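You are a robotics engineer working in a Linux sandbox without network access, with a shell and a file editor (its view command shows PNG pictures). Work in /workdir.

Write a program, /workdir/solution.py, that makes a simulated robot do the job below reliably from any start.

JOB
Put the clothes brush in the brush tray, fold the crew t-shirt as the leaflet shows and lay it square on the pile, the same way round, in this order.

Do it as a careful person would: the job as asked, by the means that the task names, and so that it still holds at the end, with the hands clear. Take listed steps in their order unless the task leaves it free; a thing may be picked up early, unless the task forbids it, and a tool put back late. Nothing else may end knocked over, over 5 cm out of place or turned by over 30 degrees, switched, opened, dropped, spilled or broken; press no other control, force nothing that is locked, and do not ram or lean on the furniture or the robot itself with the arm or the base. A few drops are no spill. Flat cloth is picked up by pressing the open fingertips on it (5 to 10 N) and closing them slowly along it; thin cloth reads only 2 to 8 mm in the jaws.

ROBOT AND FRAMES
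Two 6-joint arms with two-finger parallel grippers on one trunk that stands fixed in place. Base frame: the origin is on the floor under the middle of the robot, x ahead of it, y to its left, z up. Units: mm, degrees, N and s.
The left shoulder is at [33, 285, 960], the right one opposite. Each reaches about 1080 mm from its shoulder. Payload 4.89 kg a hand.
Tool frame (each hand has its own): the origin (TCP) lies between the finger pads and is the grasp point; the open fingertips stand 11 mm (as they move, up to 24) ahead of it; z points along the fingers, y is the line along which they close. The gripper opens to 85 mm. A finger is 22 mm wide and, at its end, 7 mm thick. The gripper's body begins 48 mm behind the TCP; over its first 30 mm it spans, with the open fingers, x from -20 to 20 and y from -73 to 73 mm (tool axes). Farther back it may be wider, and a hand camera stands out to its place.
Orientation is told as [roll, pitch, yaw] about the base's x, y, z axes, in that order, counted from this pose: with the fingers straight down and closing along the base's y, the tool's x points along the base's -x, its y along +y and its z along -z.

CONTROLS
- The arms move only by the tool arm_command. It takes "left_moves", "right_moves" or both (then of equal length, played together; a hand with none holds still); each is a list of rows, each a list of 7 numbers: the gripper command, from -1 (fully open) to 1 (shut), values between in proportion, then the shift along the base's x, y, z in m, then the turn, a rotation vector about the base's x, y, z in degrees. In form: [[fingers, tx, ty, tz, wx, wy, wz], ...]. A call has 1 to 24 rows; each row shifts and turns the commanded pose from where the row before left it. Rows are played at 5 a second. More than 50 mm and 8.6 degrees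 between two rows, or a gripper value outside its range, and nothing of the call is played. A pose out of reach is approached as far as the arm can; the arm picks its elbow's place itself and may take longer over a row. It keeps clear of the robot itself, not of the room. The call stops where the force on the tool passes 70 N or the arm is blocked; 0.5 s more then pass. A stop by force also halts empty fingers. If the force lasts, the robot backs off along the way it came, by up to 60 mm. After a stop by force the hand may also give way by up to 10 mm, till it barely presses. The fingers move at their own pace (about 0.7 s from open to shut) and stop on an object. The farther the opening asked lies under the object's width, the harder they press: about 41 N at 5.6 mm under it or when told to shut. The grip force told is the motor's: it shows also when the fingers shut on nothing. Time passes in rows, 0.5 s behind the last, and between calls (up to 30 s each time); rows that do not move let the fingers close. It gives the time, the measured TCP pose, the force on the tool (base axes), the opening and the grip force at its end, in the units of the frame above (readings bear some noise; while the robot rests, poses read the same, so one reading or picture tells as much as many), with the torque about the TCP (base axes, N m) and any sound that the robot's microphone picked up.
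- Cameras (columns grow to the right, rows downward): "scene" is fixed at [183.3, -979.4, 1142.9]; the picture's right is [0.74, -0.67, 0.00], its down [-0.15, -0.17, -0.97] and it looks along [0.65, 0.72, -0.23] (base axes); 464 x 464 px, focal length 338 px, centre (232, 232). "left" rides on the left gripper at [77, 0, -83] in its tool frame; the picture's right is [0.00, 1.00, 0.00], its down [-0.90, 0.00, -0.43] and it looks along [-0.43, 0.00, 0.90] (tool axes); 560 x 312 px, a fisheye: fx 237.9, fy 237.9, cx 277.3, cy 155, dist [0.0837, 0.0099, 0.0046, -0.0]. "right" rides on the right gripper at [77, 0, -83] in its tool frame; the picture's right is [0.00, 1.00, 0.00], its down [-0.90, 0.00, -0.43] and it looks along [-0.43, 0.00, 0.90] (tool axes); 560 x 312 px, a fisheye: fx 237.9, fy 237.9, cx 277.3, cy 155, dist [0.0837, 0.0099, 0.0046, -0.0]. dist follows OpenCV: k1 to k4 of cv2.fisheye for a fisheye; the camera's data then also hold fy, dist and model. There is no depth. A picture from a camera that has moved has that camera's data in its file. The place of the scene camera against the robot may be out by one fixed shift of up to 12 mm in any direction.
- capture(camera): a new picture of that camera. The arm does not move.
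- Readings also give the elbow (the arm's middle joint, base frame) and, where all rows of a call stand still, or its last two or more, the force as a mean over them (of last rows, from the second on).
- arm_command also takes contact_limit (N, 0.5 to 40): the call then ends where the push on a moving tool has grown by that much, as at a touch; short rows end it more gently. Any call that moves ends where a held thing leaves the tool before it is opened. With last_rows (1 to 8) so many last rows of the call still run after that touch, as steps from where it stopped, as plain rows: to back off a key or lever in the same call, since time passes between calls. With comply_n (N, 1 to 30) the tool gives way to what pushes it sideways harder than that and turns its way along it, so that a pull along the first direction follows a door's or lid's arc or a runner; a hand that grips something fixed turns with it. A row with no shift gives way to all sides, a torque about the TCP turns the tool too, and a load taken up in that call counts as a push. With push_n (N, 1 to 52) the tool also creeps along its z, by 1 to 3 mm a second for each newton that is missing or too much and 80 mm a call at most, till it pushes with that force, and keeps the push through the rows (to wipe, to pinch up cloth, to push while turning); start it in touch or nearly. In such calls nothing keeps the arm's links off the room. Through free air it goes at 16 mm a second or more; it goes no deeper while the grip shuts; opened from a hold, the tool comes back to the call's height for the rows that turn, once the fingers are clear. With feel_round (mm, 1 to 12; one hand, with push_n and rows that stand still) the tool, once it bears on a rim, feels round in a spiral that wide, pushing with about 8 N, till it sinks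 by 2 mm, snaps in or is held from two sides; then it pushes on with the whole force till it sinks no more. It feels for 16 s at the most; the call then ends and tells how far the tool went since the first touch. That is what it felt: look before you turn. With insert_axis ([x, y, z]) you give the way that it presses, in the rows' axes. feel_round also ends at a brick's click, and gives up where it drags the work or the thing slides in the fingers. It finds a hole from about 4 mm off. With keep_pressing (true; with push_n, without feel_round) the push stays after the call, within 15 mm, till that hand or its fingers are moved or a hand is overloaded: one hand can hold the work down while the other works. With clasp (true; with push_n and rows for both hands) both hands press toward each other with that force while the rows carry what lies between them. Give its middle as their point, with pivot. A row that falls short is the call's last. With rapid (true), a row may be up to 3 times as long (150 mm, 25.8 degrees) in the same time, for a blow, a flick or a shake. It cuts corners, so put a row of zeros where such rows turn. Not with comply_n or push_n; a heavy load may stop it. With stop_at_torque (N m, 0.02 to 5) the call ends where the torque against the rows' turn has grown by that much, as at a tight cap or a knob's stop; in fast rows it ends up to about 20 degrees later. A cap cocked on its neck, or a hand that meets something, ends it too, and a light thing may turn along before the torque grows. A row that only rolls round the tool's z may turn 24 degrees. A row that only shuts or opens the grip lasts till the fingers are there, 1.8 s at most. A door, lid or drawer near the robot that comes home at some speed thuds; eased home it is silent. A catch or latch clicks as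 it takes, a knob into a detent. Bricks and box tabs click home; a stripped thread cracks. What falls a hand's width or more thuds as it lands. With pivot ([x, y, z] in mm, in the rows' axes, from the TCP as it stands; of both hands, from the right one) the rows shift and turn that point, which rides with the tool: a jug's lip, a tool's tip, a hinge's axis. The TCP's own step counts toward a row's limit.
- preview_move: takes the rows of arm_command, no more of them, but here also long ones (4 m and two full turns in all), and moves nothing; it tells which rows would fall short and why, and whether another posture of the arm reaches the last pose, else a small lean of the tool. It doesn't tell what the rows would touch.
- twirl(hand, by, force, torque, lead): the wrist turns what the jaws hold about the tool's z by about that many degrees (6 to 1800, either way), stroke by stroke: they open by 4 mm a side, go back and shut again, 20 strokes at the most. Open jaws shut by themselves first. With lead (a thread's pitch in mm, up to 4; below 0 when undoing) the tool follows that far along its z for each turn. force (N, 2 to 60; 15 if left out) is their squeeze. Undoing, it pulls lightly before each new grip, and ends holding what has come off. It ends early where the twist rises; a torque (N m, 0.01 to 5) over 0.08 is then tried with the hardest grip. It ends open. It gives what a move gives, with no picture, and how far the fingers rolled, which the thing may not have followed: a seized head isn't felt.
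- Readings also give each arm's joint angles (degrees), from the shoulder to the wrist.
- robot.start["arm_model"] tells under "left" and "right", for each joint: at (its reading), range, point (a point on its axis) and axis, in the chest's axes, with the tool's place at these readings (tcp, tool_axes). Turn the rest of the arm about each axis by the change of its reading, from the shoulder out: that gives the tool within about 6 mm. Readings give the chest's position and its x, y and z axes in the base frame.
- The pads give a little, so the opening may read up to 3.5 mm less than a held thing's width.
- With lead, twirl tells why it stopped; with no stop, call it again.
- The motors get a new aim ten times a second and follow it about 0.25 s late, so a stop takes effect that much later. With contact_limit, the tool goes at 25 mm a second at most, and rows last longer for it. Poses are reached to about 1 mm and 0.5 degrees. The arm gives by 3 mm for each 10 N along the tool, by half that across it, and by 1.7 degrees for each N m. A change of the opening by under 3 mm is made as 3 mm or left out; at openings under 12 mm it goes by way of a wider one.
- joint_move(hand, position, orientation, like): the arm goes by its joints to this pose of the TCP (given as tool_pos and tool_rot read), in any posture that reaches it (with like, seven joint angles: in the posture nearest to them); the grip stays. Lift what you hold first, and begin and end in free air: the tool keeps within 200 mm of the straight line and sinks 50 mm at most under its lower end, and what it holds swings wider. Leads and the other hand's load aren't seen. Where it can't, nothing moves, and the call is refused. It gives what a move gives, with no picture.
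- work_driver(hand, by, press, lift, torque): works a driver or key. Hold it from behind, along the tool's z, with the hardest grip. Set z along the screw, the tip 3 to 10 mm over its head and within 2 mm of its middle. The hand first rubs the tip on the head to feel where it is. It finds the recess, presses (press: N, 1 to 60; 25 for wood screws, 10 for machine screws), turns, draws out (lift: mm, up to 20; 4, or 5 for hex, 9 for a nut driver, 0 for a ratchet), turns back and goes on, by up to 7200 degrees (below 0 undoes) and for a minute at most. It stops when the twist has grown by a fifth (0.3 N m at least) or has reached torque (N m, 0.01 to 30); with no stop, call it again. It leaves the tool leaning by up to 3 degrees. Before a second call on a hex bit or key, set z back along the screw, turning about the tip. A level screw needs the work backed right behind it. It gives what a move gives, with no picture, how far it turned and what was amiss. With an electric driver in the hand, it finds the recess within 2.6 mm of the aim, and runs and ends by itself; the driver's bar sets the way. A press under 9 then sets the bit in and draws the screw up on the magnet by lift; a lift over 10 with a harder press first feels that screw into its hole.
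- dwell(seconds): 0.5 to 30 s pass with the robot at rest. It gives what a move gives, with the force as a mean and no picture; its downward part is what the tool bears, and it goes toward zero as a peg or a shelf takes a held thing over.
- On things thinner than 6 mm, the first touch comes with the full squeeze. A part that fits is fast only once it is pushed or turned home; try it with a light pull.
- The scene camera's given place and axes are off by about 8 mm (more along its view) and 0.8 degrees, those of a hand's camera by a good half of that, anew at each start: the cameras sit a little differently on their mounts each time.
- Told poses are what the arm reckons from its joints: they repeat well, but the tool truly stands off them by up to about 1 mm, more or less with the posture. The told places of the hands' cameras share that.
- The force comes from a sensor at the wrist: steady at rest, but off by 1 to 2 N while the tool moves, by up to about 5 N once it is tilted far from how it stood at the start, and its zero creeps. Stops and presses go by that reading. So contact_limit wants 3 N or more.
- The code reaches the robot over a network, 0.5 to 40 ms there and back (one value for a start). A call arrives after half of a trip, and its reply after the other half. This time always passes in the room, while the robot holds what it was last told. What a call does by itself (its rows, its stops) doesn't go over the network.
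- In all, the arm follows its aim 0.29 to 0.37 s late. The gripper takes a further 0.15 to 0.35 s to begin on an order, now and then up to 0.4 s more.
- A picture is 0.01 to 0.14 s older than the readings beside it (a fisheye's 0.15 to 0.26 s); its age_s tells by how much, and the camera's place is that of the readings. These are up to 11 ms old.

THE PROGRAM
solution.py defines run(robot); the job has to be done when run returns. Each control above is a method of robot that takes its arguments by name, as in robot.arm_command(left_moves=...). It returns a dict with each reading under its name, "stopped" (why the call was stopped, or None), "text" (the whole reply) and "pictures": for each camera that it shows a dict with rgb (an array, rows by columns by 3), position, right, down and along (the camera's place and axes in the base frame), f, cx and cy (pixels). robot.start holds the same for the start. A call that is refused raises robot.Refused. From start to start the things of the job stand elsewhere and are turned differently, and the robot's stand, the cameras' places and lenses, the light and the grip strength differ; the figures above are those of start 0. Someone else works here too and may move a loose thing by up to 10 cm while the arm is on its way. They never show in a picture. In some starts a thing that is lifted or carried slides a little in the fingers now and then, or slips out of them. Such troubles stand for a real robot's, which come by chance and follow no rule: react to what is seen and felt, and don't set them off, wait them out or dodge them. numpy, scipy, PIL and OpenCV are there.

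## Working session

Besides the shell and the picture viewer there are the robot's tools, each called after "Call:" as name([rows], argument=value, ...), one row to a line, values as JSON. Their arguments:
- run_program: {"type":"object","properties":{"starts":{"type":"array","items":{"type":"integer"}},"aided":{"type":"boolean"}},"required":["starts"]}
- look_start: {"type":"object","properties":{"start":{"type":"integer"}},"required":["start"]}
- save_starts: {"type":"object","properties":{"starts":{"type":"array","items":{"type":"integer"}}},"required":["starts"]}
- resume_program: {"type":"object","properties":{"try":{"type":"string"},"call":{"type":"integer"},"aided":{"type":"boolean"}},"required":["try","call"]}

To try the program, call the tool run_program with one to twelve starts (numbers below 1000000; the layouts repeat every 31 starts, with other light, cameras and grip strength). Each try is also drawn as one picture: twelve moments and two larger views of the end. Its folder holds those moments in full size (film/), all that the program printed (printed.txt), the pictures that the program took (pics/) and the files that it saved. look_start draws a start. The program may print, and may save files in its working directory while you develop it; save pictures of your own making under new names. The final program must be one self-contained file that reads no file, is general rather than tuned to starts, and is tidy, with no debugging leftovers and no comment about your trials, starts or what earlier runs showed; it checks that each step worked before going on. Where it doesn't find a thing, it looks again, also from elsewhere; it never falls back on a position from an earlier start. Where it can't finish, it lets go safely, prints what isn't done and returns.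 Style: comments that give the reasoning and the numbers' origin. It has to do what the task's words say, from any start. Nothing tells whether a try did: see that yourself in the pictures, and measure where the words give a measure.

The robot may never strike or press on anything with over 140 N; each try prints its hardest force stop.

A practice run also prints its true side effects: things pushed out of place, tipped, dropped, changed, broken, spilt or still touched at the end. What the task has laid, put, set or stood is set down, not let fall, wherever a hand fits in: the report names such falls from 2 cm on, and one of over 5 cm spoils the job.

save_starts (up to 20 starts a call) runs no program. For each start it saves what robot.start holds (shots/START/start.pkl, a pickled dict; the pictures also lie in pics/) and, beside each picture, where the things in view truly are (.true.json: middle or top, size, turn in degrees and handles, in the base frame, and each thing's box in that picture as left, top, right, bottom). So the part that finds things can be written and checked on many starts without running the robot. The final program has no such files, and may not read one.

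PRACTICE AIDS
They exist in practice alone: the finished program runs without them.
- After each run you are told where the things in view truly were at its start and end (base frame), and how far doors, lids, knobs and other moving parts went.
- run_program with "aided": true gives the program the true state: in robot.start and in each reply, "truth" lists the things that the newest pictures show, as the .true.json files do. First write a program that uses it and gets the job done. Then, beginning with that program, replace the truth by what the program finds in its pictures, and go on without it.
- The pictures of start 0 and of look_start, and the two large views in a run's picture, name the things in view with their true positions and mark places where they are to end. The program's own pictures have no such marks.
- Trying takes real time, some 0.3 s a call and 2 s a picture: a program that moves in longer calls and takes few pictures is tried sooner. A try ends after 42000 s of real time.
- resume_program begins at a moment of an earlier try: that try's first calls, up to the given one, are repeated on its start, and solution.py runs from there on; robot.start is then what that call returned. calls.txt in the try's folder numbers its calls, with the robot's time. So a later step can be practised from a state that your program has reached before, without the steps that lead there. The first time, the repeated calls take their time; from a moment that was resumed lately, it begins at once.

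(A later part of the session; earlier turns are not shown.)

```bash
cd /workdir; sed -n 305,325p job.py; echo ------; cat find.py; echo ------; cat dev.py flags.py mk.sh
```

```text
            necks = [neck for picture in pictures if (neck := find_neck([picture], self.pile))]
            log('necks', [(n.origin, round(n.angle, 1)) for n in necks])
            if necks:
                break
        else:
            raise GiveUp("the shirt's collar was not found")
        neck = Frame(*np.mean([[*each.origin, each.angle] for each in necks], 0))
        shoulder, tab = neck(-149, top_edge(149) + 28), neck(141.5, 113)
        yaw = neck.angle + 12
        self.pinch({'left': Spot(shoulder, leaning('left', at(shoulder, TABLE), yaw, yaw, least=20), 40, 2),
                    'right': Spot(tab, leaning('right', at(tab, TABLE + 28), neck.angle, neck.angle + 19, least=25), 40, 0, TABLE + 21, force=0)})

        hem_y = max(self.pile_side() + 65, min(self.left_end - 825, -150))
        span, ahead = 585.0, 62.0
        high = TABLE + 387
        arms.move({'left': (arms.tip('left') + (-60, 40, 155),), 'right': (arms.tip('right') + (-80, -60, 175),)},
                  {'left': (vec(edge, hem_y + span - 40, high), tool(36)), 'right': (vec(edge, hem_y + 20, high + ahead), tool(-15))})
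        rep(arms, 'up')
        arms.go(left=(vec(edge - 150, hem_y + span, high), tool(72)), right=(vec(edge - 150, hem_y, high + ahead), tool(-30)), step=30)
        while span < 635:
            tension = (arms.force('right')[1] - arms.force('left')[1]) / 2
------


# ---------------------------------------------------------------- finding things

CELL = 2.0
GRID = np.stack(np.meshgrid(np.arange(500, 1400, CELL), np.arange(-950, 950, CELL), indexing='ij'), -1)
FINGERS = [[(135, 178), (215, 178), (215, 312), (0, 312)], [(345, 178), (425, 178), (560, 312), (345, 312)],
           [(0, 292), (560, 292), (560, 312), (0, 312)]]
PILE_TOP, PILE_WIDTH, PILE_LENGTH = TABLE + 39, 286.0, 372.0
PILE_MIDDLE = (0, 190)
BRUSH_SIZE, BRUSH_HEIGHT = (130.0, 42.0), 33.0
TRAY_SIZE, TRAY_HEIGHT = (180.0, 95.0), 22.0


def unhidden(picture, points):
    free = cv2.fillPoly(np.ones(picture.score.shape, np.float32), [np.int32(FINGERS[0])], 0)
    for corners in FINGERS[1:]:
        cv2.fillPoly(free, [np.int32(corners)], 0)
    return picture.sample(free, points) > 0.99


def common_spots(first, second):
    """Details of the cloth as each of two pictures, taken from one place, puts them on the table."""
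    points = at(GRID, TABLE + 15)
    views, both = [], np.uint8(np.linalg.norm(GRID - first.eye[:2], axis=-1) < 650)
    for picture in (first, second):
        grey = np.nan_to_num(picture.sample(np.log(picture.rgb[..., 0] + 20), points))
        detail = cv2.GaussianBlur(grey, (0, 0), 1) - cv2.GaussianBlur(grey, (0, 0), 6)
        views.append(np.uint8(np.clip(128 + 350 * detail, 0, 255)))
        both &= unhidden(picture, points)
    cloth = cv2.dilate(np.uint8(first.sample(first.score, points) > 0.8), np.ones((9, 9)))
    here = cv2.goodFeaturesToTrack(views[0], 150, 0.02, 6, mask=cv2.erode(both, np.ones((27, 27))) & cloth, blockSize=9)
    if here is None or len(here) < 10:
        return np.zeros((2, 0, 3))
    there, found, _ = cv2.calcOpticalFlowPyrLK(*views, here, None, winSize=(23, 23), maxLevel=2)
    return [at(GRID[0, 0] + CELL * cells[found[:, 0] > 0, 0, ::-1], TABLE + 15) for cells in (here, there)]


def mount_error(first, *others):
    pairs = [(other, *common_spots(first, other)) for other in others]
    light = np.max([picture.rgb for picture in (first, *others)], 0).max(-1)[222:240].mean(0)
    dark = np.flatnonzero(light < 0.6 * np.percentile(light[225:330], 20))
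    jaw_column = (dark[dark < 277].max(initial=0) + dark[dark > 277].min(initial=554)) / 2
    jaw_middle = first.eye + first.axes @ vec(0, 41, 117)

    def landing(picture, spots, mount):
        eye = picture.eye + picture.axes @ mount[3:]
        rays = (spots - picture.eye) @ Rotation.from_rotvec(picture.axes @ mount[:3], degrees=True).as_matrix().T
        return (eye + rays * (spots[:, 2:] - eye[2]) / rays[:, 2:])[:, :2]

    def misses(mount):
        apart = np.concatenate([landing(first, here, mount) - landing(other, there, mount) for other, here, there in pairs]).ravel()
        off_middle = first.remounted(mount).pixel(jaw_middle)[0] - jaw_column
        return [*apart / np.sqrt(1 + (apart / 3) ** 2) / 3, off_middle / 0.7, *mount / np.repeat([0.35, 4.0], 3)]

    return least_squares(misses, np.zeros(6)).x


def plan_view(pictures, z):
    """Colour score and colour on the plane at height z, from the nearest camera that sees each cell."""
    points = at(GRID, z)
    nearest = np.full(GRID.shape[:2], np.inf)
    score, rgb = np.full(GRID.shape[:2], np.nan, np.float32), np.zeros(points.shape, np.float32)
    for picture in pictures:
        distance = np.linalg.norm(GRID - picture.eye[:2], axis=-1)
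        better = unhidden(picture, points) & (distance < nearest)
        nearest[better] = distance[better]
        score[better] = picture.sample(picture.score, points)[better]
        rgb[better] = picture.sample(picture.rgb, points)[better]
    return score, rgb


def blobs(mask, smallest, opening=3):
    """Outlines (table coordinates) of the mask's patches, largest first."""
    mask = cv2.morphologyEx(np.uint8(mask), cv2.MORPH_OPEN, np.ones((opening, opening)))
    contours = cv2.findContours(mask, cv2.RETR_EXTERNAL, cv2.CHAIN_APPROX_NONE)[0]
    outlines = [np.float32(GRID[0, 0] + CELL * c[:, 0, ::-1]) for c in contours]
    return sorted((o for o in outlines if cv2.contourArea(o) > smallest), key=cv2.contourArea, reverse=True)


class Box:
    """The smallest rectangle round an outline; angle is that of its long side."""

    def __init__(self, outline, near_angle=0.0):
        centre, (a, b), angle = cv2.minAreaRect(outline)
        self.centre, self.size = vec(*centre), vec(max(a, b), min(a, b)) + CELL
        self.angle = (angle + (0 if a >= b else 90) - near_angle + 90) % 180 - 90 + near_angle
        self.filled = cv2.contourArea(outline) / max(a * b, 1)

    def like(self, size, tolerance):
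        return self.filled > 0.8 and np.all(np.abs(self.size - size) < tolerance)


def is_cloth(score, rgb):
    return (score > 0.65) & (rgb[..., 1] < 0.76 * rgb[..., 0])


def find_table(pictures):
    """The x of the table's near edge and the y of its left end."""
    patches = blobs(plan_view(pictures, TABLE)[0] < 0.14, 3e5, 7)
    if not patches:
        return None
    x, y = patches[0].T
    edge = np.median([x[y == column].min() for column in np.unique(y)])
    left_end = np.median([y[x == row].max() for row in np.unique(x[(x > edge) & (x < edge + 300)])])
    return float(edge - CELL), float(left_end + CELL)


def find_tray(pictures, edge, left_end, near_angle):
    score, rgb = plan_view(pictures, TABLE + 0.7 * TRAY_HEIGHT)
    pale = (score > 0.16) & ~is_cloth(score, rgb) & (GRID[..., 0] > edge + 8) & (GRID[..., 1] < left_end - 14)
    pale &= rgb[..., 2] > 0.45 * np.median(rgb[score < 0.14][:, 2])
    for outline in blobs(cv2.morphologyEx(np.uint8(pale), cv2.MORPH_CLOSE, np.ones((5, 5))), 8000, 7):
        box = Box(outline, near_angle)
        if outline[:, 1].max() > left_end - 20 and abs(box.angle - 180) < 20 and 55 < box.size[1] < TRAY_SIZE[1]:
            box.centre += heading(box.angle - 90) * (TRAY_SIZE[1] + 3 - box.size[1]) / 2
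            box.size[1] = TRAY_SIZE[1]
        if box.like(vec(*TRAY_SIZE) + 5, 22) and box.centre[0] < edge + 450 and box.centre[1] > left_end - 800:
            return box


def find_brush(picture):
    z = PILE_TOP + BRUSH_HEIGHT
    score, rgb = plan_view([picture], z)
    red, green = rgb[..., 0], rgb[..., 1]
    wood = (green > 0.76 * red) & (green < red) & (red > 90)
    wood &= np.linalg.norm(GRID - picture.eye[:2], axis=-1) < 1.15 * (picture.eye[2] - z)
    found = []
    for rank, level in enumerate((0.46, 0.41, 0.36)):
        for outline in blobs(wood & (score > level), 1500, 5):
            box = Box(outline)
            ray = at(box.centre, z) - picture.eye
            shrink = BRUSH_SIZE[0] / box.size[0]
            height = picture.eye[2] + ray[2] * shrink
            if box.like(vec(*BRUSH_SIZE) / shrink, 12) and TABLE - 20 < height < TABLE + 140:
                usual = min(TABLE + BRUSH_HEIGHT + 2, z, key=lambda level: abs(level - height))
                height = usual if height < usual + 0.09 * -ray[2] else height
                found.append((np.hypot(*ray[:2]) + 10 * rank, picture.eye + ray * (height - picture.eye[2]) / ray[2], box.angle))
    return min(found, key=lambda item: item[0])[1:] if found else None


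def fit_pile(pictures, guess, z=PILE_TOP - 8):
    p, _, miss = fit_outline(pictures, folded_outline, [*guess.origin, guess.angle, *np.repeat([140, -140, 365], 2)],
                             [30, 30, 6, 4, 4, 4, 4, 6, 6], z, (45, 30, 20, 14, 14))
    log('  fit_pile', p, np.mean(np.abs(miss) < 8).round(2))
    return Frame(*p[:3]) if np.mean(np.abs(miss) < 8) > 0.55 else None


def fit_stack(picture, guess):
    """The pile with the folded shirt on it, whose soft outline may differ from the pile's."""
    p, _, miss = fit_outline([picture], folded_outline, [*guess.origin, guess.angle, *np.repeat([142, -142, 365], 2)],
                             [30, 30, 4, 12, 12, 12, 12, 10, 10], PILE_TOP + 4, (45, 30, 24, 24))
    log('  fit_stack', p, np.mean(np.abs(miss) < 10).round(2))
    return Frame(*p[:3]) if np.mean(np.abs(miss) < 10) > 0.5 else None


def find_pile(pictures):
    score, rgb = plan_view(pictures, PILE_TOP - 8)
    for outline in blobs(is_cloth(score, rgb), 6e4, 5):
        box = Box(outline)
        if box.like((PILE_LENGTH + 10, PILE_WIDTH + 10), 45):
            return fit_pile(pictures, Frame(*box.centre + heading(box.angle) * PILE_LENGTH / 2, box.angle))


def neck_outline(p):
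    corners = [(78, 0), *shoulders(80, -207)[4:]]
    corners[-1] = (-207, top_edge(207) + p[3])
    return Frame(*p[:3])(*np.transpose(corners))


def over(pile, xy, margin=0.0):
    u, v = pile.of(xy)
    return (np.abs(u) < PILE_WIDTH / 2 + margin) & (np.abs(v - PILE_LENGTH / 2 + 5) < PILE_LENGTH / 2 + margin)


def find_heap(pictures, pile):
    score, rgb = plan_view(pictures, TABLE + 4)
    heaps = blobs(is_cloth(score, rgb) & ~over(pile, GRID, 45), 4e4)
    return heaps[0] if heaps else None


def find_neck(pictures, pile):
    heap = find_heap(pictures, pile)
    if heap is None:
        return None
    score, _ = plan_view(pictures, TABLE + 4)
    score = np.clip(np.nan_to_num(score, nan=0.5), 0, 1)
    best = (-1, None)
    for angle in range(-60, 61, 4):
        points, normals = along_outline(neck_outline([0, 0, angle, 10]), [4, 4, 4, 4, 4, 4, 3, 6])
        origins = heap - Frame(0, 0, angle)(-78, 0)
        sides = []
        for side in (-5, 5):
            cells = np.float32((origins[:, None] + points + side * normals - GRID[0, 0]) / CELL)
            sides.append(cv2.remap(score, cells[..., 1], cells[..., 0], cv2.INTER_LINEAR).mean(1))
        match = sides[0] - sides[1]
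        if match.max() > best[0]:
            best = match.max(), [*origins[match.argmax()], angle, 10]
    p, _, miss = fit_outline(pictures, neck_outline, best[1], [15, 15, 5, 15], TABLE + 4, (14, 14, 10))
    if np.mean(np.abs(miss) < 3) > 0.85:
        return Frame(*p[:3])


def chest(picture, frame, z, margin):
    """The contrast pattern on the packet's chest, in its own frame."""
    u, v = np.meshgrid(np.arange(-90 - margin, 91 + margin, CELL), np.arange(90 - margin, 301 + margin, CELL))
    places = frame(u, v)
    light = picture.sample(np.log(picture.rgb[..., 0] + 20), at(places, z))
    light = np.nan_to_num(light, nan=np.nanmedian(light))
    return cv2.GaussianBlur(light, (0, 0), 0.8) - cv2.GaussianBlur(light, (0, 0), 9)


def find_chest(picture, patch, guess, z, margin=60):
    best = (-1, guess)
    for spins in (np.arange(-18, 19, 3), np.arange(-2, 2.1, 0.5)):
        start = best[1]
        for spin in spins:
            frame = Frame.about(start(*PILE_MIDDLE), PILE_MIDDLE, start.angle + spin)
            _, match, _, cell = cv2.minMaxLoc(cv2.matchTemplate(chest(picture, frame, z, margin), patch, cv2.TM_CCOEFF_NORMED))
            if match > best[0]:
                best = match, Frame(*frame(*vec(*cell) * CELL - margin), frame.angle)
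    return best[::-1]
------


import time, os, re
np.set_printoptions(precision=1, suppress=True, linewidth=200)
T0 = time.time()
def log(*a):
    with open('log.txt', 'a') as f: print(*a, file=f)
def start_no(): return int(re.findall(r'start(\d+)', os.getcwd())[-1])
def truth(r):
    t = r.get('truth', [])
    return t if isinstance(t, list) else t['things']
def rep(arms, m=''):
    l = arms.now
    log(f"{m} t={l['t']} real={time.time()-T0:.0f}", *[f"{h[0]}:{arms.pose(h)[0]} F{l[h+'_ft_force']} gap {l[h+'_finger_gap']}/{l[h+'_gripper_force']}" for h in HANDS], l['stopped'] or '')
def logtruth(arms, only=None):
    for t in truth(arms.shot):
        if only and only not in t['name']: continue
        log('   truth', {k: v for k, v in t.items() if k not in ('box',)})
def scene(arms):
    arms.shot = arms.robot.capture(camera='scene'); logtruth(arms, 'orange crew t-shirt')
STOP_EARLY = False
cat core.py arms.py "$@" > solution.py
```

```bash
cd /workdir; echo -----; cat mock3.py; echo -----; cat stubs.py; echo ----; cat dv.py
```

```text
-----
import sys
args=sys.argv[1:];sys.argv=sys.argv[:1]
exec(open('mock.py').read())
for n in map(int,args):
    d=f'/tmp/mock/x_start{n}';os.makedirs(d,exist_ok=True);os.chdir(d);print('== start',n)
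    if os.path.exists('log.txt'): os.remove('log.txt')
    G={};exec(compile(open('/workdir/solution.py').read(),'/workdir/solution.py','exec'),G)
    r=M(n);G['run'](r,0);print('  t',r.l['t'])
-----

# rehearsal: finders stubbed, tips kept above the cloth
def rehearse(robot, floor=835):
    T = {t['name']: t for t in truth(robot.start)}
    c = T['orange crew t-shirt']['centre']; dx, dy = round(c[0] - 845), round(c[1] - 15)
    b = T['clothes brush']['centre']
    G = globals()
    pile = Frame.about(vec(b[0] + 14, b[1] - 12), (0, 181), (-10, 0, 13)[start_no() % 3])
    G['fit_outline'] = lambda pics, o, g, *a, **k: (np.array(g, float), None, np.zeros(3))
    G['find_neck'] = lambda *a: Frame(1051 + dx, 59 + dy, 1.3)
    G['find_pile'] = lambda *a: pile
    G['find_heap'] = lambda *a: np.array([[650 + dx, -310 + dy], [1052 + dx, 370 + dy]])
    G['edge_offsets'] = lambda pic, pts, *a: np.zeros(len(pts)); G['chest'] = lambda *a: None; G['find_chest'] = lambda p, pa, g, z: (g, 1)
    G['fit_stack'] = lambda *a: None; G['fit_pile'] = lambda p, g: g; G['scene'] = lambda *a: None; G['logtruth'] = lambda *a: None
    Arms.picture = lambda s, h: None; Arms.gap = lambda s, h: 3.0
    old = Arms.move
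    def move(s, *ways, **k):
        ways = [{h: (v if h == 'step' or not v or v[0] is None else (np.maximum(v[0], (-1e9, -1e9, floor)), *v[1:])) for h, v in w.items()} for w in ways]
        return old(s, *ways, **k)
    Arms.move = move; Job.inspect = lambda s: None; V['pat'] = V['pat'] and start_no() == 3
    def press(s, spots):
        s.arms.move({h: (p.tip + 80 * UP, p.turn, p.gap) for h, p in spots.items()}, {h: (p.tip,) for h, p in spots.items()})
        rep(s.arms, 'press')
        if floor > 800 and start_no() < 31: s.arms.robot.capture(camera='scene')
    Job.press = press
    job = Job(robot); job.edge, job.left_end = 600 + dx, 650 + dy
    job.locate_pile()
    if floor < 800: p = job.fold_near_side(job.spread())
    else: p = vec(1000, 420 + dy, 78, 142, 140, -142, -140, 678, 682)
    for step in (job.draw_near, job.fold_hem, job.bring_pile, job.turn_over, job.return_pile):
        log('==', step.__name__); t = job.arms.now['t']
        if floor < 800: print(' ', step.__name__)
        p = step(p)
run = rehearse
----
# dev loader: solution's functions + run pictures
import glob,json,re,sys,ast
exec(open('/workdir/core.py').read()+open('/workdir/arms.py').read()+open('/workdir/find.py').read())
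np.set_printoptions(precision=1, suppress=True, linewidth=200)
def load(f,mount=None):
    d=json.load(open(f[:-4]+'.json'));d['rgb']=cv2.imread(f)[...,::-1].copy()
    p=Picture(d)
    return p if mount is None else p.remounted(mount)
class Run:
    def __init__(s,run,n):
        s.dir=f'/workdir/runs/{run}_start{n}';s.log=open(s.dir+'/log.txt').read()
        m=re.search(r'mount (\[.*?\]) (\[.*?\])',s.log);s.mount={'left':np.array(eval(m[1])),'right':np.array(eval(m[2]))}
        s.files=sorted(glob.glob(s.dir+'/pics/*.png'))
    def pic(s,f,raw=False): return load(f,None if raw else s.mount['left' if 'left' in f else 'right'])
    def truths(s,name): return [t for t in (ast.literal_eval(l.strip()[6:]) for l in s.log.split('\n') if l.strip().startswith('truth')) if t['name']==name]
    def pile(s):
        t=max(s.truths('folded crew t-shirt')[:2],key=lambda t:t['centre'][2]);a=t['yaw']+90
        return Frame(*(vec(*t['centre'][:2])+heading(a)*181),a)
```

```bash
cd /workdir; ls runs | tr '\n' ' '; echo; ls runs/008_start25 runs/008_start25/film; cat runs/008_start25/printed.txt | head -60; cat runs/008_start25/log.txt 2>/dev/null | head -60; cat mock.py
```

```text
002_start1 004_start0 005_start0 006_start31 007_start0 007_start18 007_start7 008_start0 008_start18 008_start19 008_start20 008_start25 008_start4 008_start7 008_start9 009_start0 009_start1 009_start11 009_start13 009_start14 009_start19 009_start23 009_start24 009_start3 009_start5 009_start6 009_start7 010_start14 010_start19 010_start23 010_start3 010_start6 010_start7 011_start31 011_start37 011_start54 011_start60 012_start0 012_start1 012_start10 012_start11 012_start14 012_start19 012_start2 012_start23 012_start24 012_start6 012_start7 012_start9 013_start23 014_start24 015_start0 015_start1 015_start14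 015_start2 015_start3 015_start4 015_start5 015_start7 016_start62 016_start63 016_start64 016_start65 016_start68 016_start69 016_start71 016_start72 016_start76 016_start81 016_start85 016_start86 017_start11 017_start13 017_start18 017_start20 017_start4 017_start5 017_start62 017_start63 017_start64 017_start68 017_start71 017_start85 018_start0 018_start23 018_start31 018_start32 018_start54 018_start59 018_start9 019_start133 019_start156 019_start188 019_start223 019_start271 019_start289 019_start317 019_start360 019_start386 019_start427 019_start459 019_start93 020_start0 020_start2 020_start23 020_start27 020_start3 020_start4 020_start5 020_start7 021_start468 021_start500 021_start532 021_start566 021_start600 021_start633 021_start666 021_start700 021_start733 021_start765 021_start802 021_start835 
runs/008_start25:
calls.txt
film
film.png
pics
printed.txt
solution.py

runs/008_start25/film:
00_0s.png
01_6s.png
02_14s.png
03_20s.png
04_24s.png
05_27s.png
06_29s.png
07_33s.png
08_35s.png
09_41s.png
10_41s.png
11_41s.png
variant 4
R t=16.6 real=182 00:06:38 l:[831.9, 411.9, 832.5] F[0.5, -1.1, -0.9] gap 40.0/0.1 r:[934.6, -85.2, 788.6] F[0.2, 0.4, 0.2] gap 2.4/43.1 
down t=19.9 real=374 00:09:50 l:[831.8, 352.0, 764.8] F[-0.2, 0.6, 3.8] gap 40.0/0.3 r:[875.1, -124.7, 859.6] F[0.3, 0.1, -0.5] gap 2.4/43.3 
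shut t=21.3 real=445 00:11:01 l:[832.4, 351.5, 766.3] F[1.6, -1.6, 6.3] gap 3.3/43.0 r:[875.1, -124.9, 859.7] F[0.6, 0.0, -0.5] gap 2.4/42.7 
   truth [[867.0, -123.0, 843.0], [772.0, 81.0, 766.0], [892.0, -299.0, 741.0], [832.0, 352.0, 741.0]] [1032.0, 59.0, 742.0] 0.5 871.0
lift t=23.8 real=609 00:13:45 l:[772.2, 391.2, 929.7] F[0.6, -1.7, -0.5] gap 3.3/42.9 r:[854.5, -145.1, 978.6] F[0.1, 1.1, -0.8] gap 2.4/43.1 
   truth [[847.0, -143.0, 962.0], [737.0, 93.0, 783.0], [950.0, -233.0, 741.0], [772.0, 392.0, 904.0]] [978.0, 151.0, 742.0] 0.46 987.0
up t=26.7 real=724 00:15:40 l:[599.2, 170.0, 1259.9] F[0.4, -0.5, -0.8] gap 3.3/42.7 r:[601.0, -269.9, 1149.6] F[0.0, 0.2, -0.2] gap 2.4/43.0 
   truth [[588.0, -266.0, 1138.0], [598.0, -246.0, 730.0], [897.0, 93.0, 744.0], [598.0, 170.0, 1235.0]] [623.0, 245.0, 891.0] 0.29 1248.0
hang t=28.6 real=789 00:16:45 l:[451.0, 230.0, 1258.2] F[1.4, -1.7, -1.6] gap 3.3/42.5 r:[450.4, -290.1, 1150.5] F[-0.1, 0.8, -0.8] gap 2.4/42.5 
   truth [[438.0, -283.0, 1139.0], [429.0, -293.0, 673.0], [649.0, 185.0, 742.0], [449.0, 229.0, 1234.0]] [414.0, 304.0, 889.0] 0.2 1247.0
edge t=32.9 real=931 00:19:07 l:[749.2, 230.4, 807.0] F[-1.8, -1.8, -0.7] gap 3.3/42.8 r:[639.1, -290.0, 805.6] F[-0.9, 1.2, -0.4] gap 2.4/42.9 
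   truth [[627.0, -283.0, 793.0], [602.0, -317.0, 359.0], [574.0, 178.0, 221.0], [748.0, 229.0, 782.0]] [594.0, 332.0, 565.0] 0.21 807.0
far t=35.3 real=1031 00:20:46 l:[1019.5, 229.7, 773.7] F[-0.7, -2.7, 0.0] gap 2.9/43.0 r:[910.1, -289.9, 774.5] F[-1.0, 0.9, -0.4] gap 2.4/42.9 
   truth [[897.0, -283.0, 763.0], [579.0, -311.0, 628.0], [577.0, 195.0, 499.0], [1028.0, 227.0, 750.0]] [701.0, 343.0, 742.0] 0.72 777.0
open t=36.8 real=1083 00:21:39 l:[1019.6, 229.8, 776.8] F[0.9, -0.9, -1.6] gap 44.9/0.1 r:[911.2, -289.8, 778.2] F[0.0, 0.1, -0.6] gap 45.1/0.0 
let go t=38.2 real=1121 00:22:17 l:[1009.3, 239.8, 866.8] F[0.2, -1.7, -0.2] gap 44.9/0.0 r:[900.8, -300.2, 868.6] F[-0.2, 0.1, -0.5] gap 45.1/0.0 
look t=41.2 real=1134 00:22:30 l:[740.4, 259.9, 1129.4] F[0.7, -0.6, 0.3] gap 85.1/0.1 r:[740.1, -199.9, 1129.8] F[-0.4, 0.1, -0.2] gap 85.1/0.0 
   truth [[950.0, -320.0, 750.0], [583.0, -313.0, 626.0], [579.0, 200.0, 495.0], [1029.0, 211.0, 759.0]] [700.0, 343.0, 742.0] 0.73 766.0
import sys,os,pickle,json,runpy,numpy as np
from oldlib import *
class Refused(Exception):pass
class M:
    Refused=Refused
    def __init__(s,n):
        s.start=pickle.load(open(f'/workdir/shots/{n%31}/start.pkl','rb'));T={}
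        for c in('scene','left','right'):
            for t in json.load(open(f'/workdir/shots/{n%31}/pics/000_{c}.true.json'))['things']:T[t['name']]=t
        T.setdefault('folded crew t-shirt',dict(name='folded crew t-shirt',centre=[T['clothes brush']['centre'][0]+15,T['clothes brush']['centre'][1]-5,770],yaw=-90));s.start['truth']=list(T.values());s.l=dict(s.start);s.l['text']=''
    def capture(s,camera): return dict(truth=s.start['truth'],pictures={camera:s.start['pictures'][camera]})
    def dwell(s,seconds): s.l['t']+=seconds;return dict(s.l)
    def arm_command(s,**k):
        n=0
        for h in HANDS:
            rows=k.get(h+'_moves')
            if rows is None: continue
            assert 1<=len(rows)<=24 and n in(0,len(rows));n=len(rows)
            p=np.array(s.l[h+'_tool_pos'],float);R=rpy(*s.l[h+'_tool_rot']);m=3 if k.get('rapid') else 1
            for r in rows:
                r=np.array(r,float);assert r.shape==(7,) and abs(r[0])<=1 and np.linalg.norm(r[1:4])<=.05*m and np.linalg.norm(r[4:])<=8.6*m,r
                p=p+r[1:4]*1000;R=Rot.from_rotvec(r[4:],degrees=True).as_matrix()@R
                Y=(2*np.degrees(np.arctan2(*Rot.from_matrix(R@np.diag([-1.,1,-1])).as_quat()[2:]))-np.degrees(np.arctan2(*(p-BASE[h])[1::-1]))+180)%360-180
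                if abs(Y)>158: print('!!ROLL',h,p.round(),round(Y))
                if stretch(h,p,R)>812: print('!!REACH',h,p.round(),round(stretch(h,p,R)))
            s.l[h+'_tool_pos']=p.round(1).tolist();s.l[h+'_tool_rot']=to_rpy(R).round(1).tolist();s.l[h+'_finger_gap']=max(2.3,round((1-r[0])*42.5,1))
        s.l['t']=round(s.l['t']+n*.2+.5,1);return dict(s.l)
for n in map(int,sys.argv[1:]):
    d=f'/tmp/mock/x_start{n}';os.makedirs(d,exist_ok=True);os.chdir(d);print('== start',n)
    runpy.run_path('/workdir/solution.py')['run'](M(n))
```

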